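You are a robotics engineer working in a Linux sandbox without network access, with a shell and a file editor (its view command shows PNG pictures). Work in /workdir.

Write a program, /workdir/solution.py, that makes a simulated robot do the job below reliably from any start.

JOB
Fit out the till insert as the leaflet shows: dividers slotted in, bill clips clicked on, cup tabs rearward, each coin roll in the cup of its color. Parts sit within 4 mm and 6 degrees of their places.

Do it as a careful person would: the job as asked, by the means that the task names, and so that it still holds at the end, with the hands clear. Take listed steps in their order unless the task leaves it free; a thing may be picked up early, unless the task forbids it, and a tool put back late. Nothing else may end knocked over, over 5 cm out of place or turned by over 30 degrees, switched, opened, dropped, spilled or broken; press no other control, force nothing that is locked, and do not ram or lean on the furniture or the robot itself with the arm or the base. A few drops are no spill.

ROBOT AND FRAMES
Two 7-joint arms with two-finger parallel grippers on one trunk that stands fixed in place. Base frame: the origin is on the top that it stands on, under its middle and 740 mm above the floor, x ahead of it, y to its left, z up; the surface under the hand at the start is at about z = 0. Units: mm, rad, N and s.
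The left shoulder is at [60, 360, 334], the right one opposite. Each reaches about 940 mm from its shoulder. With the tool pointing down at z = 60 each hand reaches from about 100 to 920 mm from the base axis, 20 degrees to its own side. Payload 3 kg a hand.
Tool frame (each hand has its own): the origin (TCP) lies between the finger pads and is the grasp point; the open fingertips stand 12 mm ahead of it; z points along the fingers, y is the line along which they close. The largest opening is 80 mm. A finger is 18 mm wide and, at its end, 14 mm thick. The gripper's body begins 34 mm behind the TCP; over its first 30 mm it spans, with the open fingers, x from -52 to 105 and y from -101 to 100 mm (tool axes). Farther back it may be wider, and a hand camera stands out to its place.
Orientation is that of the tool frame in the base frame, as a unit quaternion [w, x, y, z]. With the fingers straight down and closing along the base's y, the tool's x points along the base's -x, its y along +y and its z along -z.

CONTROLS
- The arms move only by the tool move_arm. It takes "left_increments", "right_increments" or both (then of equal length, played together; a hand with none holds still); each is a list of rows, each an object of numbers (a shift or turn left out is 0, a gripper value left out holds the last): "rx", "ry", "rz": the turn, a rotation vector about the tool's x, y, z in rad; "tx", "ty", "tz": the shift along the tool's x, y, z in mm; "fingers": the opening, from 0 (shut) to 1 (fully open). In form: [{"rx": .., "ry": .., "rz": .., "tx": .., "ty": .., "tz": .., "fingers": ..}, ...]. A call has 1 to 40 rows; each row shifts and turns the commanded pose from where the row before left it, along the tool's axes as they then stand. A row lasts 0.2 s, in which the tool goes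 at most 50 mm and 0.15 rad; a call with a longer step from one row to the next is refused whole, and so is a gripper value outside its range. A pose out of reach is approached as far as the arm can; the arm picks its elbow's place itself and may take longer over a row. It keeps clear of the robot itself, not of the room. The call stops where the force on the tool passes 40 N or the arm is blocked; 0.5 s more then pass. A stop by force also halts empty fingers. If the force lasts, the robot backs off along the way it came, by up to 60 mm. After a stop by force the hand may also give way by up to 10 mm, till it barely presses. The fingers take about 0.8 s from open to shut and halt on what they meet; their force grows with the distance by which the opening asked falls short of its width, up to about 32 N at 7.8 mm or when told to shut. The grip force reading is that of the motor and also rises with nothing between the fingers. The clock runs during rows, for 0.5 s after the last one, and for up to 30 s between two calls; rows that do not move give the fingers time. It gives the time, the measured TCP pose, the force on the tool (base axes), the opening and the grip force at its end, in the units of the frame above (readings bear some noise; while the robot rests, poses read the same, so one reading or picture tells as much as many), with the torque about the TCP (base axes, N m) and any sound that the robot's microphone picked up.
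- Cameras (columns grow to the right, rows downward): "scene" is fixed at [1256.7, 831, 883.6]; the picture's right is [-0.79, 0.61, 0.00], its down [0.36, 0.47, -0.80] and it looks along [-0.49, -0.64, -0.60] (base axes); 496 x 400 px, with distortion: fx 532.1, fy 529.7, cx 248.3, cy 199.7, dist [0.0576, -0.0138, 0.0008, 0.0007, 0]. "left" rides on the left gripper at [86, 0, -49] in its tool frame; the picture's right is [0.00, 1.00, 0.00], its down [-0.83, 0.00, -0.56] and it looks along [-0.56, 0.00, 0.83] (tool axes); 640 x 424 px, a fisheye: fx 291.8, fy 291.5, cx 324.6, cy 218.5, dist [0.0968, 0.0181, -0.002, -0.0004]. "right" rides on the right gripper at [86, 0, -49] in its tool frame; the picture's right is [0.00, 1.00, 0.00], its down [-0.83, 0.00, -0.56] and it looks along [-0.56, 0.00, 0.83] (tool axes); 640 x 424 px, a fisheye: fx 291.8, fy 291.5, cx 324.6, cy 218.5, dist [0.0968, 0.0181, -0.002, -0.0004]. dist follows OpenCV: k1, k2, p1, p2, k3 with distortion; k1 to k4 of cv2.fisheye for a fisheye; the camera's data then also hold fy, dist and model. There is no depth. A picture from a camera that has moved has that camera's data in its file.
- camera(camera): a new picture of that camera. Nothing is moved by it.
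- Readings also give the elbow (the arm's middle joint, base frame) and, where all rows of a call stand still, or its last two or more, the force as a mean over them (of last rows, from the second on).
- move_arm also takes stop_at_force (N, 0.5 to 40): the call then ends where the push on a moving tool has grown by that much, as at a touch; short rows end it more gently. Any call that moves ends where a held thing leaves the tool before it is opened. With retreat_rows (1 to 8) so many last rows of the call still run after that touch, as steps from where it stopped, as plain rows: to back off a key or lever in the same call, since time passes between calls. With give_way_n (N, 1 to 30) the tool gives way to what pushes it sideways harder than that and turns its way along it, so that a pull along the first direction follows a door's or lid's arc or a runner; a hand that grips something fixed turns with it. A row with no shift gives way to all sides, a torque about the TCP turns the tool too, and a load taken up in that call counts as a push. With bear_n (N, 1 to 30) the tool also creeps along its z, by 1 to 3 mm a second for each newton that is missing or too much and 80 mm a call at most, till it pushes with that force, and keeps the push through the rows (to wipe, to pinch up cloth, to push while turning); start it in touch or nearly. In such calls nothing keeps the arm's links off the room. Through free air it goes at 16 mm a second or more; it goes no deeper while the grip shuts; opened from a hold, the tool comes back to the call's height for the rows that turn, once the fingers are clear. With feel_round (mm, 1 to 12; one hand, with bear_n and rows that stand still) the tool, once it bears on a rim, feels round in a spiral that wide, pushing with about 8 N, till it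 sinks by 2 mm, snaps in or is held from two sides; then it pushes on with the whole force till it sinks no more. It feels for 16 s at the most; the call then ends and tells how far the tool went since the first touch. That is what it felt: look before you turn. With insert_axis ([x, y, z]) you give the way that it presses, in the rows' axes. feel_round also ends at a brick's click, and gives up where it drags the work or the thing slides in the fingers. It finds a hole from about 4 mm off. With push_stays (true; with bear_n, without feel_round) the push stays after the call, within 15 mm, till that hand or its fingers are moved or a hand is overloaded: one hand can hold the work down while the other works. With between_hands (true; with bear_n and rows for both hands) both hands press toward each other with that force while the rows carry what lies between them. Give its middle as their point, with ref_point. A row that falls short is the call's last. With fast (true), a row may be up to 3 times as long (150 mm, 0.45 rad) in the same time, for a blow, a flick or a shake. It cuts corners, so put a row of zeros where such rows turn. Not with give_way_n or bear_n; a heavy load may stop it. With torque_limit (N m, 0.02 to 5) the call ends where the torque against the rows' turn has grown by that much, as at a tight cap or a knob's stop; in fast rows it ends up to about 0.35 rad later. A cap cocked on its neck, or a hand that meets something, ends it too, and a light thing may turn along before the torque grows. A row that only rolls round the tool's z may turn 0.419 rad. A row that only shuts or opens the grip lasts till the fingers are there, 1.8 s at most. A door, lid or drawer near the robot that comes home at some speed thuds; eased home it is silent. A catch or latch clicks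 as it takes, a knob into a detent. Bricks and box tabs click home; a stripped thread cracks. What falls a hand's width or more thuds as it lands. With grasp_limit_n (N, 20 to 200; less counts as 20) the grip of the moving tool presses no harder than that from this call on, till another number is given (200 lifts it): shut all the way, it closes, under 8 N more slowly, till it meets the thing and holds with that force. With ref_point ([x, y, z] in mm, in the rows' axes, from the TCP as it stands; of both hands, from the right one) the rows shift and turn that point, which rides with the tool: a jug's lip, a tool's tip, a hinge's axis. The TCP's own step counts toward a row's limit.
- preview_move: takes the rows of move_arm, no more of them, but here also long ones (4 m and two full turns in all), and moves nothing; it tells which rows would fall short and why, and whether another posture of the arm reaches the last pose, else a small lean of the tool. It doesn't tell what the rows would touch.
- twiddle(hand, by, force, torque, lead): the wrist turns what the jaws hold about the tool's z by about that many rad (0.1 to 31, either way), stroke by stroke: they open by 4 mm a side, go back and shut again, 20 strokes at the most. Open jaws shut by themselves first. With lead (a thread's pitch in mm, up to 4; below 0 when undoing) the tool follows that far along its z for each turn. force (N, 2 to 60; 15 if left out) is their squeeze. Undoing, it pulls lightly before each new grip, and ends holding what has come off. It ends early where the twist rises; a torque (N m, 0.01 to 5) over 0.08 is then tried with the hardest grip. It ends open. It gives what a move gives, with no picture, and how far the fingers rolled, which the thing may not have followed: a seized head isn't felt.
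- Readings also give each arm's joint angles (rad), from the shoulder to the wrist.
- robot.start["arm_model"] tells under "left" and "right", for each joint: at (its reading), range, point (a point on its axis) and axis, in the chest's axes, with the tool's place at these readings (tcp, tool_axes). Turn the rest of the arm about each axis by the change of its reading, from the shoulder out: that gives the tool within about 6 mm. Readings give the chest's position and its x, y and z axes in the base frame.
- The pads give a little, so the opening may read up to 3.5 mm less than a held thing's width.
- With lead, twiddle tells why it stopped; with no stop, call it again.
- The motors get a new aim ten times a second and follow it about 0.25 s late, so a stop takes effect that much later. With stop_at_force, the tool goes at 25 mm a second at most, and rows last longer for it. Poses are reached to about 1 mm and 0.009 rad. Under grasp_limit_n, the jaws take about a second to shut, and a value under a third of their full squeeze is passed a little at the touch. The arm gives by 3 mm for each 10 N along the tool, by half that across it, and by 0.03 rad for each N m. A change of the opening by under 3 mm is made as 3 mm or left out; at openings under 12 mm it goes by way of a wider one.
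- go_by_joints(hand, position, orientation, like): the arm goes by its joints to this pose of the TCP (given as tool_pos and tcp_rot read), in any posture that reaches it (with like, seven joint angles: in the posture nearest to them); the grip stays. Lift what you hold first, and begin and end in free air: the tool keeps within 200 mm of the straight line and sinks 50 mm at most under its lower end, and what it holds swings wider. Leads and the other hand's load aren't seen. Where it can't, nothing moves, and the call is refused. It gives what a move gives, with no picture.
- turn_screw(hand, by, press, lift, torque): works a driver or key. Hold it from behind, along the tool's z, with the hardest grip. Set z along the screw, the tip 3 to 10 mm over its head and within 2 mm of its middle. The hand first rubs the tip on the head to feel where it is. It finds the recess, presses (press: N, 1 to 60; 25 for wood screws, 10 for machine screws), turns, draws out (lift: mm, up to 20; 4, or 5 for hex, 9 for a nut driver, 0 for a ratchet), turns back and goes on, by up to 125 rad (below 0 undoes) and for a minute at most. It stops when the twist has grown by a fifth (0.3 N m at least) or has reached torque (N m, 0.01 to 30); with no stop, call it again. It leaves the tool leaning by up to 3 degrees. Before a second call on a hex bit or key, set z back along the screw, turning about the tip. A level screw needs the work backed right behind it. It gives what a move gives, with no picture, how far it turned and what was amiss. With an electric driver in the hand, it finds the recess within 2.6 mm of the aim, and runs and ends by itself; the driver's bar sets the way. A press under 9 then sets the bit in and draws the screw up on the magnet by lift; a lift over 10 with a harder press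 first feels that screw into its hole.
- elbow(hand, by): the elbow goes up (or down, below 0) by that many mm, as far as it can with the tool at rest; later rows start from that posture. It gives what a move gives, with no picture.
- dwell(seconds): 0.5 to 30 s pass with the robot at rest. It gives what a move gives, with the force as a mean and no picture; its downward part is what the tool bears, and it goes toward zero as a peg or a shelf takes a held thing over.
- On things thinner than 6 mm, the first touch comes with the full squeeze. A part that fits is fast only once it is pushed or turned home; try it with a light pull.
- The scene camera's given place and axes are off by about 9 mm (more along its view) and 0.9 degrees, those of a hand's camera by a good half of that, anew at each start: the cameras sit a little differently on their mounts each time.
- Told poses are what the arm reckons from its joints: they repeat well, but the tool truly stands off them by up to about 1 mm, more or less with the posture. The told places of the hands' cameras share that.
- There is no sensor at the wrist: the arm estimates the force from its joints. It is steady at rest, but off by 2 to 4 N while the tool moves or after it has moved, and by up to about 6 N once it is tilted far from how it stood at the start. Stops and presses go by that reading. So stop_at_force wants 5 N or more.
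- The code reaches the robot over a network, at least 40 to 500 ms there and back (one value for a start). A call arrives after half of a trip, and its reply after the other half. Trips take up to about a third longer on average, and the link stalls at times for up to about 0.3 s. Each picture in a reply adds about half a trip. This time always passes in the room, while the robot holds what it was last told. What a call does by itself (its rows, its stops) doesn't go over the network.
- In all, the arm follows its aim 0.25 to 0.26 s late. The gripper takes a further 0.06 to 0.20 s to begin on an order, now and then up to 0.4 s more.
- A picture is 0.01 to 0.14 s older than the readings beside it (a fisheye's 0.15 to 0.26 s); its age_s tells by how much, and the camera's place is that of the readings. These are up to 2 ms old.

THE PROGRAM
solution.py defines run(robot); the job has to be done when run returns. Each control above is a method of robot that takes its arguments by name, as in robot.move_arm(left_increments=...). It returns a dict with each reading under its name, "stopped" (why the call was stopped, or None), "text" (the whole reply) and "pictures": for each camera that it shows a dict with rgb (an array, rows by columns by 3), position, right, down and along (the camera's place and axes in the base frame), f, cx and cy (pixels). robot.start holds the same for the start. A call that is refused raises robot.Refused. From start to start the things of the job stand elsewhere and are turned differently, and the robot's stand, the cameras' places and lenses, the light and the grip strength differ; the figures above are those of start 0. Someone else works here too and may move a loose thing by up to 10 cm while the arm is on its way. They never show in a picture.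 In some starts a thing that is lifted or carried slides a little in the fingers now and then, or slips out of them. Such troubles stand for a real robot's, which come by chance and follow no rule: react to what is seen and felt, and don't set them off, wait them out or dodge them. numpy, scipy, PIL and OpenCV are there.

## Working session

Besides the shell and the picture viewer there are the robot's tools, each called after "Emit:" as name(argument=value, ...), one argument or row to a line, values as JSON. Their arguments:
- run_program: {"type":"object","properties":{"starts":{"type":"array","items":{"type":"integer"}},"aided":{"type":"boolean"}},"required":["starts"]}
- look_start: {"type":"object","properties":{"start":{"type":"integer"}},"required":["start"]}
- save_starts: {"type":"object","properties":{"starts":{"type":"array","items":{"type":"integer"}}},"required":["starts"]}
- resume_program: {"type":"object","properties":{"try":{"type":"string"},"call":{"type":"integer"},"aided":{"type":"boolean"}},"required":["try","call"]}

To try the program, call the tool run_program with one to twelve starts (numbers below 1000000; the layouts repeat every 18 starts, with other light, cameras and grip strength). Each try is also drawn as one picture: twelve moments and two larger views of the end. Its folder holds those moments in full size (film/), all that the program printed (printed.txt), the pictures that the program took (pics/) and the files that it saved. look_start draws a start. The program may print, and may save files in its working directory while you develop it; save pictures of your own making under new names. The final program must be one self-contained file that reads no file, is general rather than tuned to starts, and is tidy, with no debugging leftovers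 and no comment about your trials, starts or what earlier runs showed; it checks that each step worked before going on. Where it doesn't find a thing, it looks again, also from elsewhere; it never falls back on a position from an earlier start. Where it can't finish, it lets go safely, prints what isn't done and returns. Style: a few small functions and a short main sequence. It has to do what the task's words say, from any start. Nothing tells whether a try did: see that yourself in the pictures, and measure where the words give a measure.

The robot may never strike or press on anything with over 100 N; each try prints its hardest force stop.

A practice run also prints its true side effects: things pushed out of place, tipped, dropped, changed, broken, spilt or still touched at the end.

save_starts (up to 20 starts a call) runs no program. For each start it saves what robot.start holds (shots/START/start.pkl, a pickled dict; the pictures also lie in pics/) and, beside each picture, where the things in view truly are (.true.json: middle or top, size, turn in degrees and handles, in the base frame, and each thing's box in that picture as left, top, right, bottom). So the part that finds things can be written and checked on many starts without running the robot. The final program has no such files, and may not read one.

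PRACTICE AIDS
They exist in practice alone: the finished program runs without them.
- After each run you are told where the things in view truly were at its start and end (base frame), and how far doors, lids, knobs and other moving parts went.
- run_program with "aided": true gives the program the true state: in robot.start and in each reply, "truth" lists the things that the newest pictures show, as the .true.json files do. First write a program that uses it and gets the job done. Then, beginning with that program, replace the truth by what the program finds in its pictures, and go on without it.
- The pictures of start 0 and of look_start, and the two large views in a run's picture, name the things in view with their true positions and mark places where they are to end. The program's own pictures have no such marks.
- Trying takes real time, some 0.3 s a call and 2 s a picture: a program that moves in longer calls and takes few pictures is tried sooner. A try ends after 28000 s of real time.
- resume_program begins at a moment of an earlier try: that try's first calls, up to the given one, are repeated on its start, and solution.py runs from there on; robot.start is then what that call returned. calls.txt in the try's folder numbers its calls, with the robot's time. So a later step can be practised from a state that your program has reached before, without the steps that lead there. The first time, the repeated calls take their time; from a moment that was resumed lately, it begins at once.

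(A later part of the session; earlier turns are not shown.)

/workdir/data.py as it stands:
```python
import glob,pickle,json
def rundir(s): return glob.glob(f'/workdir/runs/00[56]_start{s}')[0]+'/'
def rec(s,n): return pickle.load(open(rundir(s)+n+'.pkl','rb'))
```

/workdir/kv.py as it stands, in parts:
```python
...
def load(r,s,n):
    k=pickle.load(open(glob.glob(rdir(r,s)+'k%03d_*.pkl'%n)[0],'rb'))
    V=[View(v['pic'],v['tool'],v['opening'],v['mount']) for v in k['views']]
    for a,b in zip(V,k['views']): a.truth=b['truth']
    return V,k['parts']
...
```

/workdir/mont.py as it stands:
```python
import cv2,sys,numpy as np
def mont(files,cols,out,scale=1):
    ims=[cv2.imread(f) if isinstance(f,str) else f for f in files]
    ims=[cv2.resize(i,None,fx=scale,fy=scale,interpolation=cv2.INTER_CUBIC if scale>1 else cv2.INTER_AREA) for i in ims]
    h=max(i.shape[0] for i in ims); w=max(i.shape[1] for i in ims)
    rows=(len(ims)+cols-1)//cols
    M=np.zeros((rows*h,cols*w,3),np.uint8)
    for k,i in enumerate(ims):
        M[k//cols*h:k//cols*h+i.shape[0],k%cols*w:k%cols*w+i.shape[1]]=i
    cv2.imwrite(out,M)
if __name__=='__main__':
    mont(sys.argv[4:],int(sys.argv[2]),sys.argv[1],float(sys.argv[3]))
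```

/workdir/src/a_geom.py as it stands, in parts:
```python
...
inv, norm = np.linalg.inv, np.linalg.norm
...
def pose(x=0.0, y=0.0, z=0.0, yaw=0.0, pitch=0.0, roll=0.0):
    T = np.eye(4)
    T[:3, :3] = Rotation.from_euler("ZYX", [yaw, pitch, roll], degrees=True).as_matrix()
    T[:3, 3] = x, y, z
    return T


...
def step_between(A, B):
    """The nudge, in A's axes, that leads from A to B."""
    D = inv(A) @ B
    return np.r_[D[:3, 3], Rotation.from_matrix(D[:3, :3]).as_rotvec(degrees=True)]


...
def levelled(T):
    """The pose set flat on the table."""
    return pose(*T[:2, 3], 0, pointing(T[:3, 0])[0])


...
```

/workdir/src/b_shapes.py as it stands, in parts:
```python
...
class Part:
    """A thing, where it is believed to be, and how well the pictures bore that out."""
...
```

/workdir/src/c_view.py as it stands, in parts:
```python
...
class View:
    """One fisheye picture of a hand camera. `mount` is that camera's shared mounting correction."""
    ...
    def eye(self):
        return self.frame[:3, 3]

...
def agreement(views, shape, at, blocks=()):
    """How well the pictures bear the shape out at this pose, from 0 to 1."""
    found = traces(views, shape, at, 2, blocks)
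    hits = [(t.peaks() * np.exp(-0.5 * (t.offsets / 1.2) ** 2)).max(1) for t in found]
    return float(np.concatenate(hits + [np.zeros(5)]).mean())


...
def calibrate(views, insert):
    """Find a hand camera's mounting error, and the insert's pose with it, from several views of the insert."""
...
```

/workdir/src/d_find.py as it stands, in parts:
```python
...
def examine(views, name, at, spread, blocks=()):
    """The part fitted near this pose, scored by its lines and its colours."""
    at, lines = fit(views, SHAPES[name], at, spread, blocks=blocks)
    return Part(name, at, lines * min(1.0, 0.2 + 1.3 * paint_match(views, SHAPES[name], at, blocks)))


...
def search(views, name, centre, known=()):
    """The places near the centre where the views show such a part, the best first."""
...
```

```bash
cd /workdir; cat src/e_arm.py src/g_pick.py
```

```text
# ---------------------------------------------------------------- arms

DOWN = pose(pitch=180)
CAMERA = pose(86, 0, -49, pitch=-34.2)
CRUISE, CARRY = 135.0, 190.0  # the least heights at which an empty and a full hand travel


def viewpoint(target, distance, yaw, elevation):
    """The tool pose from which the hand's camera looks at the target."""
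    tool = pose(yaw=yaw, pitch=elevation - 55.8) @ DOWN
    return pose(*(target - place(tool @ CAMERA, (0, 0, distance)))) @ tool


class Arm:
    """One arm: the pose last commanded (`aim`), the pose read (`tool`), and what it holds."""

    def __init__(self, robot, side):
        self.robot, self.side, self.sign = robot, side, 1 if side == "left" else -1
        self.mount, self.hold, self.parked, self.heard = np.eye(4), None, False, ""
        self.read(robot.start)
        self.aim = self.tool

    def read(self, reply):
        self.tool = pose(*reply[f"{self.side}_tool_pos"])
        self.tool[:3, :3] = Rotation.from_quat(np.roll(reply[f"{self.side}_tcp_rot"], -1)).as_matrix()
        self.opening, self.push = reply[f"{self.side}_grip_width"], reply[f"{self.side}_wrist_force"][2]
        self.heard += reply["text"]

    def order(self, control, **arguments):
        """Give an order; says whether the arm carried it out to its end."""
        try:
            reply = control(**arguments)
            self.read(reply)
            through = not reply["stopped"] and near(self.aim, self.tool, 16, 4)
        except self.robot.Refused:
            through = False
        if not through:
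            self.aim = self.tool
        return through

    def play(self, rows, **options):
        return self.order(self.robot.move_arm, **{f"{self.side}_increments": rows}, **options)

    def move(self, target, pace=30, **options):
        """Go straight to a near pose; says whether the hand got there."""
        start, whole, rows = self.aim, step_between(self.aim, target), []
        count = min(int(max(norm(whole[:3]) / pace, norm(whole[3:]) / 8)) + 1, 40)
        for share in np.arange(1, count + 1) / count:
            then = start @ nudge(whole * share)
            step, self.aim = step_between(self.aim, then) * np.repeat([1, np.pi / 180], 3), then
            rows.append(dict(zip(("tx", "ty", "tz", "rx", "ry", "rz"), step.tolist())))
        return self.play(rows, **options)

    def bearing(self, tool):
        """The direction of the tool from the shoulder."""
        return np.degrees(np.arctan2(tool[1, 3] - 360 * self.sign, tool[0, 3] - 60))

    def winding(self, tool):
        """How far the wrist's last joint stands from the middle of its range with the tool at that pose."""
        _, _, z, w = Rotation.from_matrix((tool @ DOWN)[:3, :3]).as_quat()
        return (self.sign * (np.degrees(2 * np.arctan2(z, w)) - self.bearing(tool)) + 225) % 360 - 180

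    def swing(self, target):
        """Go by the joints to a pose in free air, and end there with the elbow up."""
        like = np.radians([-self.sign * self.bearing(target), 12, 0, 126, 0, 46, self.winding(target) - 45])
        turn, self.aim = np.roll(Rotation.from_matrix(target[:3, :3]).as_quat(), 1), target
        return self.order(self.robot.go_by_joints, hand=self.side, position=target[:3, 3].tolist(),
                          orientation=turn.tolist(), like=like.tolist())

    def cross(self, target):
        """Swing to a pose; if the joints find no way there, go by way of an upright pose midway."""
        start = self.tool
        if self.swing(target) or not near(self.tool, start, 1, 1):
            return self.aim is target
        middle = pose(*(start[:3, 3] + target[:3, 3]) / 2 + (0, 0, 30))
        yaw = self.bearing(middle) + self.sign * ((self.winding(start) + self.winding(target)) / 2 - 45)
        return all(self.swing(T) or self.move(T) for T in (middle @ pose(yaw=yaw) @ DOWN, target))

    def travel(self, target):
        """Go up, across and gently down to a pose."""
        self.parked = False
        up, over = (raised(T, max(0, (CARRY if self.hold else CRUISE) - T[2, 3])) for T in (self.aim, target))
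        for go, goal in ((self.move, up), (self.cross, over), (functools.partial(self.ease, force=12), target)):
            if not near(self.aim, goal, 0.01, 0.01) and not go(goal):
                if self.hold:
                    self.hold.check()
                raise Trouble(f"the {self.side} hand did not get where it should")

    def slack(self):
        """What must be added to a pose for the tool to stand there."""
        return self.aim @ inv(self.tool)

    def reach(self, target):
        """Go to a near pose in free air, as exactly as the arm can."""
        for _ in range(3):
            if not self.ease(self.slack() @ target, force=12):
                raise Trouble(f"the {self.side} hand was held up")
            if near(self.tool, target, 0.4, 0.2):
                break

    def ease(self, target, force=8):
        """Go slowly to a near pose; says whether the hand got there without meeting that force."""
        return self.move(target, pace=4, stop_at_force=force)

    def grip(self, opening):
        there = opening > 0 and abs(opening - self.opening) < 1
        return there or self.play([{"fingers": float(min(opening / 80, 1))}])

    def let_go(self):
        """Open the fingers a little and draw back."""
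        self.hold = None
        self.grip(self.opening + 13)
        self.move(self.aim @ pose(z=-50), pace=15)

    def look(self):
        self.read(self.robot.dwell(seconds=0.5))
        return View(self.robot.camera(camera=self.side)["pictures"][self.side], self.tool, self.opening, self.mount)

    def look_at(self, target, distance, yaw, elevation):
        """A picture of the target; the yaw is given for the right arm and mirrored for the left."""
        if not self.hold:
            self.grip(80)
        self.travel(viewpoint(target, distance, -self.sign * yaw, elevation))
        return self.look()

    def park(self):
        if not self.parked:
            self.travel(pose(450, 450 * self.sign, 300, -40 * self.sign) @ DOWN)
            self.parked = True


# ---------------------------------------------------------------- picking

# The tool's pose in the part's frame, the opening beforehand, the width held, and how unwelcome the grasp is.
Grasp = collections.namedtuple("Grasp", "tool opening width cost", defaults=[0])
REGRASP = 3  # the cost of a grasp by which the part cannot be seated
PLAY = (3, 1.5, 3, 0.3, 3, 1)  # how far a held part may have shifted and turned, in the tool's axes
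BY_THE_HEAD = Grasp(pose(0, 0, 8, 180) @ DOWN, 34, 20)
TABLE = box(-1000, 2000, -1500, 1500, -100, 2)


def hand_points(opening, width):
    """Points on the closing fingers, the gripper's body and the camera, in the tool frame."""
    across = np.outer((-1, 1), np.linspace(width / 2, opening / 2 + 14, 7)).ravel()
    return np.r_[lattice(np.linspace(-9, 9, 6), across, np.arange(12, -34, -4)),
                 lattice((-10, 0, 10), np.outer((-1, 1), opening / 2 + np.array([20, 27])).ravel(), [-22]),
                 lattice((-25, -8, 8, 25), np.linspace(-100, 100, 15), [-34]),
                 lattice(np.linspace(40, 105, 6), (-20, 0, 20), [-34])]


def grasps(part):
    """The ways to take the part, the preferred ones first."""
    if part.kind == "divider":
        return [Grasp(pose(x, 0, 31, yaw) @ DOWN, 20, 4) for x in (0, 8, -8, 16, -16) for yaw in (0, 180)]
    if part.kind == "cup":
        by_faces = [Grasp(pose(-39.5, 0, 51, yaw) @ DOWN, 22, 5) for yaw in (90, -90)]
        return by_faces + [Grasp(pose(-36.5, 0, 51, yaw) @ DOWN, 42, 29.5, 2) for yaw in (180, 0)]
    if part.kind == "roll":
        width = 2 * part.shape.radius
        return [Grasp(pose(x, 0, 8, yaw) @ DOWN, width + room, width)
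                for x in (0, 10, -10) for room in (16, 8) for yaw in (0, 180)]
    sideways = pose(roll=-90 if part.at[2, 1] > 0 else 90)
    by_strip = [Grasp(STRIP @ sideways @ pose(x, 0, height, 180) @ DOWN, opening, 3, REGRASP)
                for height in (7, 9) for opening in (16, 11) for x in (66, 71, 76, 61)]
    by_foot = [Grasp(FOOT @ sideways @ pose(4, 0, height, 180) @ DOWN, opening, 9, REGRASP)
               for height in (7, 9) for opening in (20, 15)]
    upright = [Grasp(frame @ pose(0, 0, height, 180) @ DOWN, width + 12, width, REGRASP)
               for frame, width in ((FOOT, 17.5), (STRIP @ pose(65), 14)) for height in (6, 9)]
    return [BY_THE_HEAD, BY_THE_HEAD._replace(opening=28)] + by_strip + by_foot + upright


def lean(tool):
    """How far the fingers are from pointing straight down."""
    return np.degrees(np.arccos(np.clip(-tool[2, 2], -1, 1)))


def rate(cell, part, grasp, seat):
    """The merit of a grasp: a part well seen, room for the hand, fingers that point down, a wrist little wound."""
    arm, tool = cell.arm_for(part.at), part.at @ grasp.tool
    others = [cell.insert] + cell.seated() + cell.around(part)
    room = gap(place(tool, hand_points(grasp.opening, grasp.width)), blocks_of(others) + [TABLE])
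    winding = max(abs(arm.winding(T)) for T in [tool] + [cell.insert.at @ seat @ grasp.tool] * (grasp.cost < REGRASP))
    failures = sum(near(tool, other, 8, 15) for other in cell.failed)
    return (min(room, 4) + 0.03 * tool[2, 3] - 3 * failures - 10 * (part.score <= SURE)
            - 0.01 * winding - 0.1 * max(winding - 150, 0) - 0.5 * max(lean(tool) - 30, 0))


def seat_is_free(cell, k, part):
    """Whether no loose thing but this part lies in the place of step k."""
    return not overlap(Part(part.name, cell.insert.at @ STEPS[k].seat), cell.around(part))


def choose(cell, numbers):
    """The one of these steps that is easiest now, with its part and grasp."""
    options = [(rate(cell, part, grasp, STEPS[k].seat) - grasp.cost - 0.04 * rank - 0.5 * k, k, part, grasp)
               for k in numbers for part in cell.loose if part.name == STEPS[k].name and seat_is_free(cell, k, part)
               for rank, grasp in enumerate(grasps(part)) if lean(part.at @ grasp.tool) < 40]
    if not options:
        raise Trouble(f"no {names(numbers)} is in sight")
    return max(options, key=lambda option: option[0])[1:]


class Hold:
    """A part in a hand: its pose in the tool frame (`grip`), and a tool pose at which it can be put down (`rest`)."""

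    def __init__(self, arm, part, grasp):
        self.arm, self.part, self.grasp, self.rest = arm, part, grasp, arm.tool
        self.grip = inv(arm.tool) @ part.at

    @property
    def at(self):
        return self.arm.tool @ self.grip

    def tool_for(self, at):
        return at @ inv(self.grip)

    def check(self):
        """The opening tells whether the part is still between the fingers."""
        if not max(self.grasp.width - 3.6, 0.9) < self.arm.opening < self.grasp.width + 2.5:
            raise Trouble(f"the {self.part.name} is not in the hand")

    def measure(self, view, spread=PLAY):
        """See how the part sits between the pads; `spread` is how far it may have slid and swung."""
        self.check()
        tool, swings = self.arm.tool, (0, -8, 8) if spread[4] else (0,)
        fits = [fit([view], self.part.shape, tool @ pose(pitch=swing) @ self.grip, spread, tool) for swing in swings]
        at, score = max(fits, key=lambda result: result[1] - 0.005 * apart(self.at, result[0])[1])
        self.part.at, self.grip = at, inv(tool) @ at
        if score < 0.33 or (self.part.kind != "roll" and not near(self.grip, inv(self.grasp.tool), 40, 14)):
            raise Trouble(f"the {self.part.name} has slipped in the hand")


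def shut(arm, grasp):
    """Shut the fingers; where their tips catch on something, do it a little higher."""
    for _ in range(3):
        if arm.grip(0) and arm.opening < grasp.width + 2.5:
            return
        arm.grip(grasp.opening)
        arm.move(arm.aim @ pose(z=-2))
    raise Trouble("the fingers catch on something")


def take(arm, part, grasp, spread, blocks):
    """Close in on the part, placing it anew from each picture on the way, and shut the fingers on it."""
    arm.grip(grasp.opening)
    arm.travel(part.at @ grasp.tool @ pose(z=-90))
    views = []
    for share, back, enough in ((1, 36, 0.36), (0.5, 28, 0.22)):
        views.append(arm.look())
        at, _ = fit(views, part.shape, part.at, share * np.array(spread), blocks=blocks)
        score = agreement(views[-1:], part.shape, at, blocks)
        if score < enough:
            raise Trouble(f"the {part.name} is not where it was")
        part.at = Part(part.name, at).at
        arm.reach(part.at @ grasp.tool @ pose(z=-back))
    target = part.at @ grasp.tool
    if not arm.ease(arm.slack() @ target):
        if not near(arm.tool, target, 5, 4):
            raise Trouble(f"something is in the way of the {part.name}")
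        arm.move(arm.aim @ pose(z=-1))
    shut(arm, grasp)
    part.at = arm.tool @ inv(grasp.tool @ nudge(step_between(target, arm.tool) * [1, 0, 1, 0, 1, 0]))
    hold = Hold(arm, part, grasp)
    hold.check()
    arm.hold = hold
    return hold


def pick(cell, part, grasp):
    """Take the part and lift it. The grasp counts as failed unless that works."""
    arm = cell.use(cell.arm_for(part.at))
    cell.failed.append(part.at @ grasp.tool)
    hold = take(arm, part, grasp, (4, 4, 3, 2, 2, 2.5), blocks_of(cell.around(part)))
    cell.loose = [other for other in cell.loose if other is not part]
    arm.move(raised(arm.aim, 45), pace=12)
    hold.check()
    cell.failed.pop()
    return hold


def hand_over(cell, hold, seat):
    """Pass a clip that was taken from its side to the other hand, which takes it by its head."""
    giver, taker = hold.arm, cell.other(hold.arm)
    tilted = pose(560, cell.insert.at[1, 3], CARRY + 15, roll=45 * giver.sign)
    spot = min((tilted @ pose(yaw=yaw) @ pose(-45) for yaw in (0, 180)), key=lambda at: hold.tool_for(at)[2, 2])
    giver.travel(hold.tool_for(spot))
    taker.grip(BY_THE_HEAD.opening)
    taker.travel(hold.at @ BY_THE_HEAD.tool @ pose(z=-90))
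    view = taker.look()
    view.screens += hand_blocks(giver.tool, giver.opening)
    hold.measure(view, (4, 3, 4, 1.5, 3, 1.5))
    taken = take(taker, hold.part, BY_THE_HEAD, (3, 3, 3, 2, 2, 2), hand_blocks(giver.tool, giver.opening))
    taken.rest = taken.tool_for(cell.insert.at @ seat)
    giver.let_go()
    giver.move(giver.aim @ pose(20, 0, -60))
    cell.use(taker)
    return taken


def by_way_of_rail(cell, hold):
    """Set a clip whose head had no room for the fingers on a free stretch of the rail, and take it by its head."""
    trays, others = ([part for part in cell.loose if (part.name == "tray") == is_tray] for is_tray in (True, False))
    if not trays:
        raise Trouble("the tray is not in sight")
    spots = [Part("clip", levelled(trays[0].at) @ pose(29.5, y, 43)) for y in range(-15, 101, 10)]
    spot = max(spots, key=lambda spot: min(gap(place(spot.at, spot.shape.points), blocks_of(others)), 60))
    hold.measure(hold.arm.look())
    hold.rest = hold.tool_for(spot.at)
    put_down(hold.arm)
    return pick(cell, spot, BY_THE_HEAD)


def put_down(arm):
    """Lower what the hand holds until it rests, and let go. A clip that hangs is drawn along to lay it down."""
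    hold = arm.hold
    if hold and arm.opening > 0.9:
        with contextlib.suppress(Trouble):
            arm.travel(raised(hold.rest, CARRY - hold.rest[2, 3]))
        down = raised(arm.aim, hold.rest[2, 3] - arm.aim[2, 3])
        arm.ease(down)
        hang = arm.tool[2, 3] - down[2, 3]
        if hang > 35 and hold.part.kind == "clip":
            outward = unit(place(hold.rest @ inv(hold.grasp.tool), (45, 0, -15))[:2] - hold.rest[:2, 3])
            arm.move(raised(down, hang + 15))
            arm.move(pose(*outward * hang) @ arm.aim, pace=15)
            arm.ease(raised(arm.aim, -50))
            arm.move(raised(down, arm.aim[2, 3] - down[2, 3]), pace=2.5, bear_n=7)
    if hold or not arm.parked:
        arm.let_go()
```

```bash
cd /workdir; cat src/h_seat.py; cat dbg.py; cat kv.py kv2.py; cat build.sh
```

```text
# ---------------------------------------------------------------- seating

def watch_divider(cell, hold, insert):
    """Have the other hand's camera measure the divider from the side, against the insert."""
    across = 125 if hold.part.name == "long divider" else 90
    view = cell.other(hold.arm).look_at(hold.at[:3, 3], 345, across, 35)
    view.screens += hand_blocks(hold.arm.tool, hold.arm.opening)
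    seen = cell.fit_insert([view], hold.part.blocks())
    if seen is None:
        raise Trouble("the insert is not where it was")
    view.told = insert @ inv(seen) @ view.told
    hold.measure(view, (4, 0, 3, 0, 3, 0))


def line_up(cell, hold, seat, height):
    """Hover over the seat and measure the held part against the insert; gives the seat as the hand sees it."""
    arm, divider = hold.arm, hold.part.kind == "divider"
    for _ in range(4):
        hover = raised(hold.tool_for(cell.insert.at @ seat), height)
        cell.use(arm).travel(hover)
        view = arm.look()
        hold.measure(view, (0, 2.2, 0, 0.1, 0, 0.5) if divider else PLAY)
        insert = cell.fit_insert([view], hold.part.blocks())
        if insert is None:
            find_insert(cell, arm)
            continue
        cell.insert.at = levelled(insert)
        if divider:
            watch_divider(cell, hold, insert)
            hold.measure(view, (0, 0.5, 0, 0.1, 0, 0.3))
        if near(hover, raised(hold.tool_for(insert @ seat), height), 6, 5):
            return insert @ seat
    raise Trouble(f"the {hold.part.name} could not be lined up")


def height_over(hold, seat):
    return hold.at[2, 3] - seat[2, 3]


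def seat_divider(cell, hold, seat):
    """Dip one end into its slot, slide it to the slot's back, then bring the other end down."""
    arm, seat = hold.arm, line_up(cell, hold, seat, 55)
    half, end = hold.part.shape.blocks[0][1][0], 1 if seat[0, 0] > -0.5 else -1

    def tilted(slide, height, dip):
        corner, slope = pose(end * half), end * np.degrees(dip / half / 2)
        return hold.tool_for(seat @ pose(end * slide, 0, height) @ corner @ pose(pitch=slope) @ inv(corner))

    arm.reach(tilted(-2, 40, 11))
    slack = arm.slack()
    for stage in ((-2, 25, 11), (2.3, 25, 11), (2.3, 23, 0), (1, 18, 0), (0.5, -4, 0)):
        if not arm.ease(slack @ tilted(*stage), force=14):
            break
    return height_over(hold, seat) < 3


def seat_clip(cell, hold, seat):
    """Set the head on its stud, feeling round for it if need be, and press until it clicks."""
    arm, seat = hold.arm, line_up(cell, hold, seat, 25)
    arm.reach(hold.tool_for(raised(seat, 11)))
    arm.heard = ""
    arm.ease(arm.slack() @ hold.tool_for(raised(seat, -3)))
    if height_over(hold, seat) > 4.5:
        arm.play([{}] * 3, bear_n=30, feel_round=4)
    for _ in range(12):
        if "snap" not in arm.heard and arm.push < 28:
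            arm.move(raised(arm.aim, -1.5))
    arm.move(arm.tool)
    return "snap" in arm.heard


def seat_cup(cell, hold, seat):
    """Lower the cup until it stands on the insert's floor."""
    arm, seat = hold.arm, line_up(cell, hold, seat, 60)
    arm.reach(hold.tool_for(raised(seat, 36)))
    arm.ease(arm.slack() @ hold.tool_for(raised(seat, -3)))
    return height_over(hold, seat) < 3.5


def seat_roll(cell, hold, seat):
    """Lower the roll into its cup as far as the rim lets the fingertips go."""
    arm, seat = hold.arm, line_up(cell, hold, seat, 70)
    tool = hold.tool_for(seat)
    tool = raised(tool, FLOOR + 30 + 13.5 - tool[2, 3])
    arm.reach(raised(tool, 12))
    arm.ease(arm.slack() @ tool)
    return near(arm.tool, tool, 4, 4)


SEATING = {"divider": seat_divider, "clip": seat_clip, "cup": seat_cup, "roll": seat_roll}


def seat_part(cell, hold, seat):
    """Seat the held part, lining it up anew if it does not go home, and let go of it."""
    arm, part = hold.arm, hold.part
    if part.kind == "roll" or part.name == "short divider":
        seat = min((seat, seat @ pose(yaw=180)), key=lambda at: abs(arm.winding(hold.tool_for(cell.insert.at @ at))))
    for shift in ((0, 0), (-1.5, 0), (-0.5, 1.2), (-0.5, -1.2)):
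        home = SEATING[part.kind](cell, hold, pose(*shift) @ seat)
        hold.check()
        if home:
            arm.let_go()
            return
        arm.move(raised(arm.aim, 40), pace=8)
        find_insert(cell, arm)
    raise Trouble(f"the {part.name} does not go home")


def push_roll(cell, arm, k, shift):
    """Draw a roll along its cup with the fingertips resting on it."""
    seat = cell.insert.at @ STEPS[k].seat
    top = seat @ pose(5, 0, SHAPES[STEPS[k].name].radius + 12) @ DOWN
    arm.grip(10)
    arm.travel(raised(top, 30))
    arm.reach(raised(top, 4))
    if not arm.ease(raised(arm.aim, -10), force=5):
        arm.move(pose(*seat[:3, 0] * shift) @ arm.aim, pace=0.7, bear_n=6)
    arm.move(raised(arm.aim, 60))


def confirm(cell, arm, k):
    """Count step k as done if its part is seen in place. A roll near one end of its cup is drawn to the middle."""
    for tries_left in (2, 1, 0):
        off = inspect(cell, arm, {k}).get(k)
        if off is None:
            return False
        if not (tries_left and "roll" in STEPS[k].name and abs(off[0]) > 2.4):
            cell.done.add(k)
            return True
        push_roll(cell, arm, k, -off[0])


# ---------------------------------------------------------------- the job

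def do_step(cell, k, part, grasp):
    """Pick the part, take it anew if the grasp won't do for seating, seat it, and see that it is in place."""
    hold = pick(cell, part, grasp)
    if grasp.cost == REGRASP:
        on_its_side = abs(hold.grip[2, 1]) > 0.5
        hold = hand_over(cell, hold, STEPS[k].seat) if on_its_side else by_way_of_rail(cell, hold)
    seat_part(cell, hold, STEPS[k].seat)
    if not confirm(cell, hold.arm, k):
        raise Trouble(f"the {part.name} is not in its place")


def free_hands(cell):
    """Put down whatever is held and park both arms."""
    for arm in sorted((cell.left, cell.right), key=lambda arm: arm.hold is not None):
        put_down(arm)
        arm.park()


def do_one_of(cell, numbers):
    """Do one of these steps; after a mishap, free the hands, look at everything anew and try again."""
    k = None
    for attempt, turn in enumerate((0, 30, -30, 60, 0, 30, -30, 60)):
        try:
            if attempt:
                free_hands(cell)
                find_insert(cell, cell.right)
            if k is not None and STEPS[k].name != "clip" and confirm(cell, cell.right, k):
                return
            if attempt or not serves(cell.loose, numbers):
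                survey(cell, numbers, turn)
            k, part, grasp = choose(cell, numbers)
            return do_step(cell, k, part, grasp)
        except Trouble as trouble:
            print(f"Trying again: {trouble}.")
    raise Trouble("too many attempts have failed")


def run(robot):
    cell, everything = Cell(robot), set(range(len(STEPS)))
    try:
        find_insert(cell, cell.left)
        for arm in (cell.left, cell.right):
            calibrate_camera(cell, arm)
        for _ in range(3):
            for stage in STAGES:
                while stage - cell.done:
                    do_one_of(cell, stage - cell.done)
            cell.done = set(inspect(cell, cell.right, everything))
            if cell.done == everything:
                break
    except Trouble as trouble:
        print(f"Giving up: {trouble}.")
    with contextlib.suppress(Trouble):
        free_hands(cell)
    print("Done." if cell.done == everything else f"Not done: {names(everything - cell.done)}.")


# ---- dev only
import pickle
np.set_printoptions(suppress=True, precision=2, linewidth=200)
_LOG = open("log.txt", "w"); _N = [0]; _T = [0.0]; _TRUTH = {}; _CALLS = [0]
def _fmt(a):
    if isinstance(a, np.ndarray) and a.shape == (4, 4):
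        return "<%.1f %.1f %.1f | %.1f %.1f %.1f>" % (*a[:3, 3], *Rotation.from_matrix(a[:3, :3]).as_euler("ZYX", degrees=True))
    if isinstance(a, np.ndarray): return "[" + " ".join("%.1f" % x for x in a.ravel()) + "]"
    if isinstance(a, (float, np.floating)): return "%.2f" % a
    if isinstance(a, tuple): return "(" + " ".join(map(_fmt, a)) + ")"
    return str(a).replace("\n", " / ")
def log(*a):
    print("%4.0f c%d" % (_T[0], _CALLS[0]), *map(_fmt, a), file=_LOG, flush=True)
def keep(tag, views, parts):
    _N[0] += 1
    pickle.dump({"views": [dict(pic=v.picture, tool=v.tool, opening=v.opening, mount=v.mount.copy(), truth=v.truth) for v in views],
                 "parts": [(p.name, p.at) for p in parts]}, open("k%03d_%s.pkl" % (_N[0], tag), "wb"))
    log("   kept", _N[0], tag)
_vi = View.__init__
def _init(self, picture, tool, opening, mount, *more):
    _vi(self, picture, tool, opening, mount, *more); self.tool, self.picture, self.opening, self.truth = tool, dict(picture), opening, _TRUTH.get("last")
View.__init__ = _init
class _Spy:
    def __init__(self, robot): self._r = robot; self.start = robot.start; self.Refused = robot.Refused
    def __getattr__(self, name):
        f = getattr(self._r, name)
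        def call(**k):
            try: r = f(**k)
            except self.Refused as e: _CALLS[0] += 1; log("refused", e); raise
            _T[0] = r.get("time", _T[0]); _CALLS[0] += 1
            text = r.get("text", "")
            odd = [l for l in text.split("\n") if not l.startswith(("left_", "right_", "time", "chest", "left joints", "right joints")) and l.strip()]
            if name != "camera" and (odd or r.get("stopped")): log("      ..", name, r.get("stopped"), " / ".join(odd)[:300])
            if r.get("truth") and name == "camera":
                _TRUTH["before"] = _TRUTH.get("last", []); _TRUTH["last"] = r["truth"]
                for t in r["truth"]:
                    seen = _TRUTH.setdefault(t["name"], [])
                    if not any(norm(np.subtract(t["centre"], o["centre"])) < 1.5 and abs(t["yaw"] - o["yaw"]) < 1.5 for o in seen):
                        seen.append(t); log("      truth", t["name"], t["centre"], t["yaw"], t["tilt"])
            return r
        return call
import sys as _sys
_LAST = {}
def _wrap(owner, name, after):
    f = owner[name] if isinstance(owner, dict) else getattr(owner, name)
    def g(*a, **k):
        caller = _sys._getframe(1)
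        r = f(*a, **k); after(r, caller, *a, **k); return r
    owner.__setitem__(name, g) if isinstance(owner, dict) else setattr(owner, name, g)
_G = globals()
def _on_fit(r, c, views, shape, at, *a, **k):
    if c.f_code.co_name == "fit_insert":
        log("insert", r[1], step_between(at, r[0])); keep("insert", views, [Part("insert", r[0])])
    if c.f_code.co_name == "take": _LAST["refit"] = views, at
    _LAST.setdefault("fits", []).append(r); del _LAST["fits"][:-3]
_wrap(_G, "fit", _on_fit)
def _on_agreement(r, c, views, shape, at, *a):
    if c.f_code.co_name == "take":
        V, old = _LAST.pop("refit"); name = c.f_locals["part"].name
        log("refit", name, r, step_between(pose(*old[:3, 3]), at @ inv(old) @ pose(*old[:3, 3]))); keep("refit", V, [Part(name, at)])
    if c.f_code.co_name == "calibrate_camera": log("calibrated", r, step_between(np.eye(4), views[0].mount), at)
_wrap(_G, "agreement", _on_agreement)
def _on_examine(r, c, views, *a, **k):
    if c.f_code.co_name == "find_insert": log("find insert", r.score, r.at)
    if "offset_at_home" in c.f_code.co_qualname: _LAST.setdefault("home", []).append(r)
_wrap(_G, "examine", _on_examine)
def _on_home(r, c, cell, views, k):
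    p = max(_LAST.pop("home"), key=lambda p: p.score)
    log("home?", p.name, p.score, step_between(cell.insert.at @ STEPS[k].seat, p.at), r is not None); keep("home", views, [p])
_wrap(_G, "offset_at_home", _on_home)
def _on_search(r, c, views, name, centre, *a):
    if c.f_code.co_name == "survey":
        log("survey", c.f_locals["y"], name, *[(round(p.score, 2), p.at) for p in r[:c.f_locals["wanted"][name] + 1] if p.score > .25])
        if _LAST.get("sv") != id(views[0]): _LAST["sv"] = id(views[0]); keep("survey", views, [])
_wrap(_G, "search", _on_search)
_wrap(_G, "choose", lambda r, c, cell, n: log("grasp", r[0], r[1].name, rate(cell, r[1], r[2], STEPS[r[0]].seat) - r[2].cost, r[1].at, r[2].tool, r[2][1:]))
_wrap(_G, "shut", lambda r, c, arm, g: log("closed", c.f_locals["part"].name, arm.opening, step_between(c.f_locals["target"], arm.tool)))
_measure = Hold.measure
def _m(self, view, *a):
    before = self.grip; _LAST["fits"] = []
    try: _measure(self, view, *a)
    finally:
        sc = [s for at, s in _LAST["fits"] if at is self.part.at]
        if sc: log("in hand", self.part.name, sc[0], step_between(np.eye(4), self.grip @ inv(before)), "w", self.arm.opening); keep("hand", [view], [Part(self.part.name, self.part.at)])
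Hold.measure = _m
def _on_ease(r, c, arm, *a, **k):
    n, L = c.f_code.co_name, c.f_locals
    if n == "seat_divider": log("stage", L["stage"], r, step_between(L["seat"], arm.hold.at))
    elif n.startswith("seat_"): log("down", r, step_between(L["seat"], arm.hold.at))
    elif n == "take" and not r: log("touched early", step_between(L["target"], arm.tool))
    elif n in ("put_down", "push_roll"): log(n, r, arm.tool)
_wrap(Arm, "ease", _on_ease)
_wrap(Arm, "let_go", lambda r, c, arm: log("let go", c.f_code.co_name))
Trouble.__init__ = lambda self, text: log("TROUBLE", text)
_run = run
def run(robot):
    spy = _Spy(robot); _run(spy)
    if "last" not in _TRUTH: return
    T = spy.camera(camera="scene")["truth"]; T += [t for t in _TRUTH["before"] if t["name"] not in [u["name"] for u in T]]
    ins = [t for t in T if t["name"] == "till insert"][0]; I = pose(*ins["centre"][:2], 0, ins["yaw"] - 90)
    C = {"nickel": -87, "dime": -29, "quarter": 29, "dollar": 87}; worst = {}
    for t in T:
        w = t["name"].split(); p = place(inv(I), t["centre"]); dy = (t["yaw"] - ins["yaw"] + 180) % 360 - 180
        if w[-1] in ("tray", "insert"): continue
        S = {"long": [(41.7, 0, 22)], "short": [(-41, y, 22) for y in SLOT_YS], "bill": [(-86, y, 29) for y in STUD_YS]}.get(w[0]) or [(95, C[w[0]], 31 if w[1] == "cup" else 20)]
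        if w[0] == "short": dy -= 90
        if w[0] == "short" or w[1] == "roll": dy = (dy + 90) % 180 - 90
        d = min(norm((p - s) * (1, 1, 0.3 if w[1] == "roll" else 1)) for s in S); k = w[-1]
        worst[k] = np.maximum(worst.get(k, (0, 0, 0))[:2], (d, max(abs(dy), 0 if k == "roll" else t["tilt"]))).tolist() + [worst.get(k, (0, 0, 0))[2] + 1]
    print("VERDICT", " ".join("%s x%d %.1fmm %.0fdeg;" % (k, v[2], v[0], v[1]) for k, v in worst.items()))
from dev import *
def rdir(r,s=None):
    return sorted(glob.glob(f'/workdir/runs/{int(r):03d}_start{s if s else "*"}'))[0]+'/'
def load(r,s,n):
    k=pickle.load(open(glob.glob(rdir(r,s)+'k%03d_*.pkl'%n)[0],'rb'))
    V=[View(v['pic'],v['tool'],v['opening'],v['mount']) for v in k['views']]
    for a,b in zip(V,k['views']): a.truth=b['truth']
    return V,k['parts']
if __name__=='__main__':
    r,s=sys.argv[1:3]; ims=[]; K=float(os.environ.get('K',1))
    for a in sys.argv[3:]:
        n=int(a.rstrip('a')); V,P=load(r,s,n)
        for v in (V if a.endswith('a') else V[-1:]):
            im=draw(v,[(SHAPES[nm],at) for nm,at in P],K=K,crop=bool(os.environ.get('C')),g=.7).copy(); cv2.putText(im,str(n),(5,20),0,.7,(0,255,255),2); ims.append(im)
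    mont(ims,int(os.environ.get('N',3)),'v/a.png')
from kv import *
ims=[]; K=float(os.environ.get('K',1))
for a in sys.argv[1:]:
    f=a.split(':'); r,s,n=f[:3]; V,P=load(r,s,int(n)); v=V[int(f[3]) if len(f)>3 else -1]
    im=draw(v,[(SHAPES[nm],at) for nm,at in P] if not os.environ.get('RAW') else [],K=K,crop=bool(os.environ.get('C')),g=.7).copy(); cv2.putText(im,a,(5,20),0,.7,(0,255,255),2); ims.append(im)
mont(ims,int(os.environ.get('N',3)),'v/a.png')
#!/bin/bash
cd /workdir; cat src/[a-z]_*.py "$@" > solution.py; python3 -m py_compile solution.py && wc -l solution.py
```

```bash
cd /workdir; grep "truth long divider" runs/0[23]*/log.txt | awk '$(NF-1)<0' | head; ls runs/033_start1010; sed -n 1,110p runs/033_start1010/calls.txt | cut -c1-150 | awk 'NR%1==0' | head -120; cat dev.py; ls runs | tail -50
```

```text
runs/024_start41/log.txt: 236 c112       truth long divider [514.0, -3.0, 292.0] -180.00 34
calls.txt
film
film.png
pics
printed.txt
solution.py
1 2.6 s go_by_joints
2 5.0 s go_by_joints
3 6.1 s dwell
4 6.1 s camera
5 10.5 s go_by_joints
6 11.5 s dwell
7 11.6 s camera
8 13.6 s go_by_joints
9 14.7 s dwell
10 14.8 s camera
11 18.3 s go_by_joints
12 19.4 s dwell
13 19.5 s camera
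14 22.6 s go_by_joints
15 23.6 s dwell
16 23.7 s camera
17 25.5 s go_by_joints
18 26.6 s dwell
19 26.7 s camera
20 30.0 s go_by_joints
21 33.0 s go_by_joints
22 34.1 s dwell
23 34.2 s camera
24 36.2 s go_by_joints
25 37.2 s dwell
26 37.3 s camera
27 40.7 s go_by_joints
28 41.8 s dwell
29 41.9 s camera
30 45.0 s go_by_joints
31 46.1 s dwell
32 46.2 s camera
33 48.0 s go_by_joints
34 49.0 s dwell
35 49.1 s camera
36 52.7 s go_by_joints
37 53.8 s dwell
38 53.9 s camera
39 55.2 s go_by_joints
40 56.3 s dwell
41 56.4 s camera
42 58.6 s go_by_joints
43 59.7 s dwell
44 59.8 s camera
45 92.2 s go_by_joints
46 94.5 s go_by_joints
47 95.5 s dwell
48 95.6 s camera
49 96.8 s go_by_joints
50 97.9 s dwell
51 97.9 s camera
52 100.0 s go_by_joints
53 101.1 s dwell
54 101.2 s camera
55 131.9 s go_by_joints
56 133.0 s dwell
57 133.1 s camera
58 134.6 s go_by_joints
59 135.7 s dwell
60 135.8 s camera
61 137.5 s go_by_joints
62 138.6 s dwell
63 138.7 s camera
64 144.0 s go_by_joints
65 145.7 s go_by_joints
66 146.8 s dwell
67 146.9 s camera
68 148.2 s go_by_joints
69 149.3 s dwell
70 149.4 s camera
71 151.2 s go_by_joints
72 152.3 s dwell
73 152.4 s camera
74 156.5 s go_by_joints
75 158.2 s go_by_joints
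76 159.3 s dwell
77 159.4 s camera
78 160.6 s go_by_joints
79 161.7 s dwell
80 161.7 s camera
81 163.8 s go_by_joints
82 164.8 s dwell
83 164.9 s camera
84 168.6 s move_arm
85 172.2 s go_by_joints
86 173.3 s move_arm
87 174.4 s dwell
88 174.5 s camera
89 178.0 s move_arm
90 178.7 s move_arm
91 179.5 s move_arm
92 180.6 s dwell
93 180.7 s camera
94 181.8 s move_arm
95 182.6 s move_arm
96 183.3 s move_arm
97 185.3 s move_arm
98 186.3 s move_arm
99 187.7 s move_arm
100 189.0 s move_arm
101 193.2 s go_by_joints
102 198.8 s move_arm
103 199.9 s dwell
104 199.9 s camera
105 202.8 s go_by_joints
106 203.9 s dwell
107 203.9 s camera
108 205.3 s move_arm
109 206.1 s move_arm
110 206.8 s move_arm
import glob,pickle,os,sys,time
os.environ['OPENBLAS_NUM_THREADS']='1'
for f in sorted(glob.glob('/workdir/src/[a-z]_*.py')): exec(compile(open(f).read(),f,'exec'))
from data import rec,rundir
from mont import mont
np.set_printoptions(suppress=True,precision=2,linewidth=160)
def toolof(read,h):
    T=pose(*read[h+'_tool_pos']); q=read[h+'_tcp_rot']; T[:3,:3]=Rotation.from_quat([q[1],q[2],q[3],q[0]]).as_matrix(); return T
def getview(s,n,mount):
    r=rec(s,n); h='left' if n[0]=='L' else 'right'
    return View(r['pic'],toolof(r['read'],h),80,mount)
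def truth(s):
    out={}
    for n in ['L0','LT0','LT1','LT2','RT0','RT1','RT2']:
        for t in rec(s,n)['truth']: out[(t['name'],round(t['centre'][0]/6),round(t['centre'][1]/6))]=t
    return list(out.values())
def draw(view,items,K=2,crop=True,g=0.6,pad=25):
    im=(255*(view.rgb/255)**g).astype(np.uint8)[:,:,::-1]; im=cv2.resize(im,None,fx=K,fy=K,interpolation=cv2.INTER_CUBIC); A=[]
    for shape,at in items:
        t=Trace(view,shape,at,2)
        for q in (t.pixels+.5)*K: cv2.circle(im,(int(q[0]),int(q[1])),1,(0,255,255),-1); A.append(q)
    if crop and A:
        A=np.array(A); lo=np.maximum(A.min(0)-pad,0).astype(int); hi=(A.max(0)+pad).astype(int); im=im[lo[1]:hi[1],lo[0]:hi[0]]
    return im
025_start37
025_start38
025_start42
025_start46
025_start48
025_start49
025_start50
026_start49
027_start49
028_start49
028_start51
028_start52
028_start53
028_start54
028_start55
028_start56
028_start57
029_start49
030_start49
030_start56
030_start58
030_start59
030_start60
030_start61
030_start62
030_start63
031_start64
031_start65
031_start66
031_start67
031_start68
031_start69
031_start70
031_start71
032_start62
032_start64
032_start65
032_start66
032_start68
032_start69
032_start70
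032_start71
033_start1008
033_start1009
033_start1010
033_start1011
033_start1012
033_start1013
033_start1014
033_start1015
```

```bash
cd /workdir; ls runs/033_start1010/pics | head -70 | tr '\n' ' '; cat runs/033_start1010/pics/004_left.json; cat runs/033_start1010/printed.txt; cat mont.py
```

```text
000_left.json 000_left.png 000_right.json 000_right.png 000_scene.json 000_scene.png 005_left.json 005_left.png 009_left.json 009_left.png 012_left.json 012_left.png 016_left.json 016_left.png 020_left.json 020_left.png 023_left.json 023_left.png 028_right.json 028_right.png 032_right.json 032_right.png 036_right.json 036_right.png 039_right.json 039_right.png 043_right.json 043_right.png 047_right.json 047_right.png 050_right.json 050_right.png 054_right.json 054_right.png 059_left.json 059_left.png 063_left.json 063_left.png 066_left.json 066_left.png 070_left.json 070_left.png 073_left.json 073_left.png 076_left.json 076_left.png 081_right.json 081_right.png 084_right.json 084_right.png 088_right.json 088_right.png 092_left.json 092_left.png 096_left.json 096_left.png 099_left.json 099_left.png 105_left.json 105_left.png 110_left.json 110_left.png 123_left.json 123_left.png 127_right.json 127_right.png 144_left.json 144_left.png 148_left.json 148_left.png Trying again: the orange cup is not where it was.
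Done.
import cv2,sys,numpy as np
def mont(files,cols,out,scale=1):
    ims=[cv2.imread(f) if isinstance(f,str) else f for f in files]
    ims=[cv2.resize(i,None,fx=scale,fy=scale,interpolation=cv2.INTER_CUBIC if scale>1 else cv2.INTER_AREA) for i in ims]
    h=max(i.shape[0] for i in ims); w=max(i.shape[1] for i in ims)
    rows=(len(ims)+cols-1)//cols
    M=np.zeros((rows*h,cols*w,3),np.uint8)
    for k,i in enumerate(ims):
        M[k//cols*h:k//cols*h+i.shape[0],k%cols*w:k%cols*w+i.shape[1]]=i
    cv2.imwrite(out,M)
if __name__=='__main__':
    mont(sys.argv[4:],int(sys.argv[2]),sys.argv[1],float(sys.argv[3]))cat: runs/033_start1010/pics/004_left.json: No such file or directory
```

```bash
cd /workdir; cat runs/033_start1010/pics/005_left.json; P=runs/033_start1010/pics; python3 mont.py v/a.png 3 1 $P/059_left.png $P/063_left.png $P/066_left.png $P/092_left.png $P/096_left.png $P/099_left.png $P/105_left.png $P/110_left.png $P/123_left.png
```

```text
{"position": [473.9, 0.5, 398.9], "right": [0.0046, 1.0, 0.0008], "down": [0.9963, -0.0046, 0.0866], "along": [0.0866, 0.0004, -0.9963], "f": 291.8, "cx": 324.6, "cy": 218.5, "fy": 291.5, "dist": [0.0968, 0.0181, -0.002, -0.0004], "model": "fisheye", "age_s": 0.213}
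```

View /workdir/v/a.png

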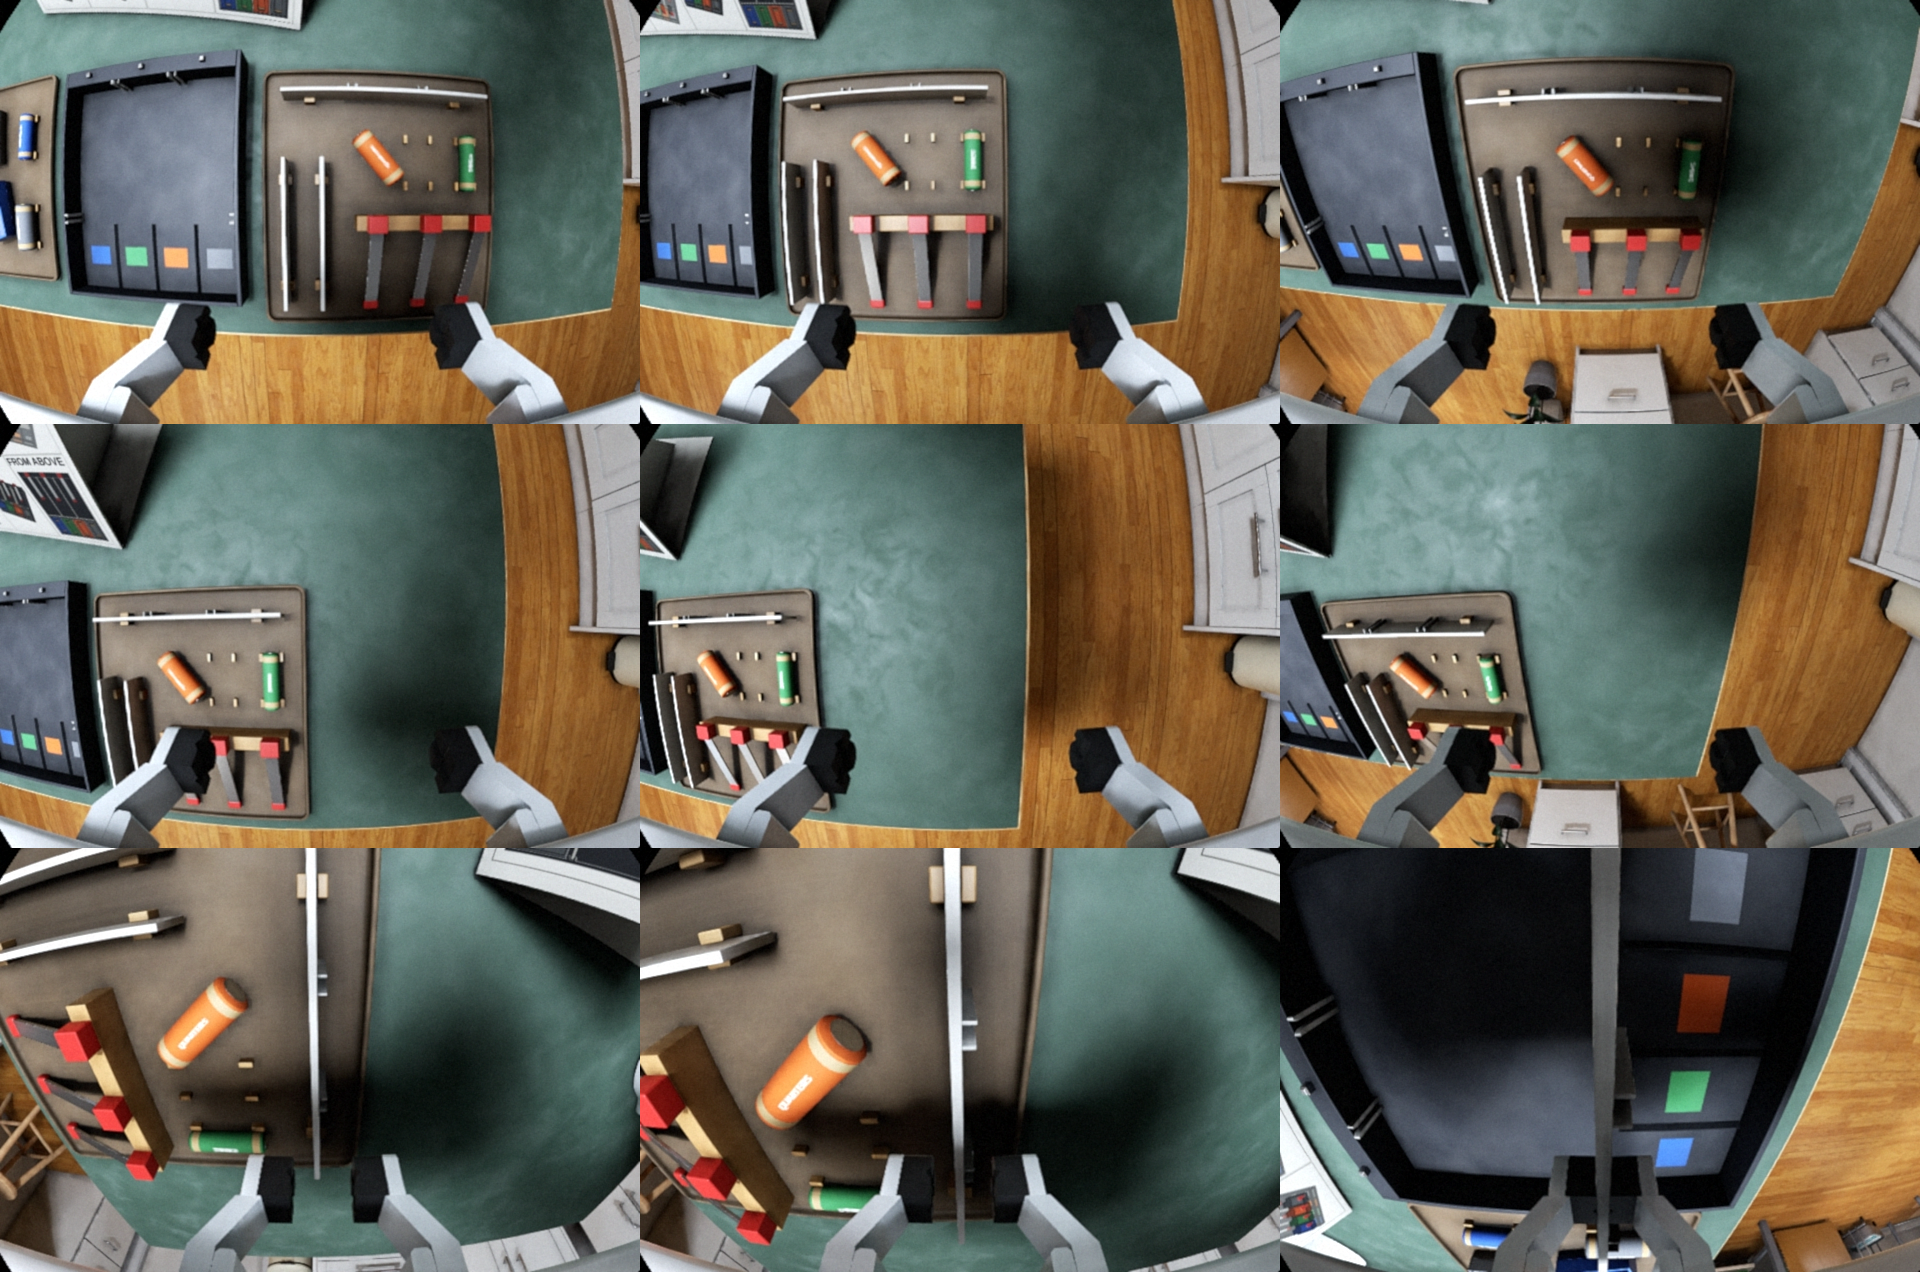

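```bash
cd /workdir; cat > rp.py <<'E'
from dev import *
import json
def rview(d,n,side,mount,opening=80):
    j=json.load(open(f'{d}/pics/{n:03d}_{side}.json')); j['rgb']=cv2.imread(f'{d}/pics/{n:03d}_{side}.png')[:,:,::-1].copy()
    C=pose(*j['position']); C[:3,:3]=Rotation.from_matrix(np.array([j['right'],j['down'],j['along']]).T).as_matrix()
    M=pose(86,0,-49); M[:3,:3]=Rotation.from_matrix(np.array([[0,1,0],[-.827,0,-.562],[-.562,0,.827]]).T).as_matrix()
    return View(j,C@inv(M),opening,mount)
def f(a): return "<%.1f %.1f %.1f | %.1f %.1f %.1f>" % (*a[:3, 3], *Rotation.from_matrix(a[:3, :3]).as_euler("ZYX", degrees=True))
if __name__=='__main__':
    d='runs/033_start1010'; m=np.eye(4)
    ins=search([rview(d,5,'left',m)],'insert',np.array([510,0,0]))[0]
    at=calibrate([rview(d,n,'left',m) for n in (9,12,16,20,23)],Part('insert',levelled(ins.at))); print(f(at),step_between(np.eye(4),m))
    for ns,off in (((59,63,66),(30,290)),((70,73,76),(0,0)),((92,96,99),(-80,520))):
        V=[rview(d,n,'left',m) for n in ns]
        P=search(V,'long divider',at[:3,3]+(*off,0))
        for p in P[:2]:
            q=examine(V,p.name,p.at@pose(yaw=180),[3,3,3,1.7,1.7,1.7])
            print(ns,round(p.score,3),f(p.at),round(agreement(V,p.shape,p.at),3),'flipped',round(q.score,3),f(q.at))
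E
python3 rp.py
```

```text
<542.2 68.8 -0.1 | -0.8 0.0 -0.0> [ 1.06  2.8  -0.7   0.63  0.39  0.58]
(59, 63, 66) 0.525 <449.8 352.5 6.9 | 89.6 0.3 -1.2> 0.594 flipped 0.402 <450.0 352.6 7.2 | -90.4 -0.5 1.5>
(59, 63, 66) 0.119 <512.9 189.3 0.0 | 179.4 0.4 0.1> 0.475 flipped 0.086 <512.9 188.8 -0.4 | -0.6 -0.4 -0.5>
(70, 73, 76) 0.345 <680.3 63.8 1.1 | -91.6 -0.7 0.3> 0.431 flipped 0.234 <680.4 64.5 0.9 | 88.1 1.1 -0.2>
(70, 73, 76) 0.141 <543.8 -49.4 -0.0 | 179.2 0.1 0.2> 0.424 flipped 0.108 <544.7 -49.5 -0.3 | -0.8 -0.1 -0.3>
(92, 96, 99) 0.624 <445.3 351.7 3.7 | -90.0 0.3 -0.6> 0.624 flipped 0.6 <446.0 350.8 2.9 | 89.8 0.1 0.2>
(92, 96, 99) 0.206 <632.1 275.8 3.2 | 177.9 -1.0 0.5> 0.623 flipped 0.143 <632.4 276.8 4.0 | -1.7 0.9 -0.7>
```

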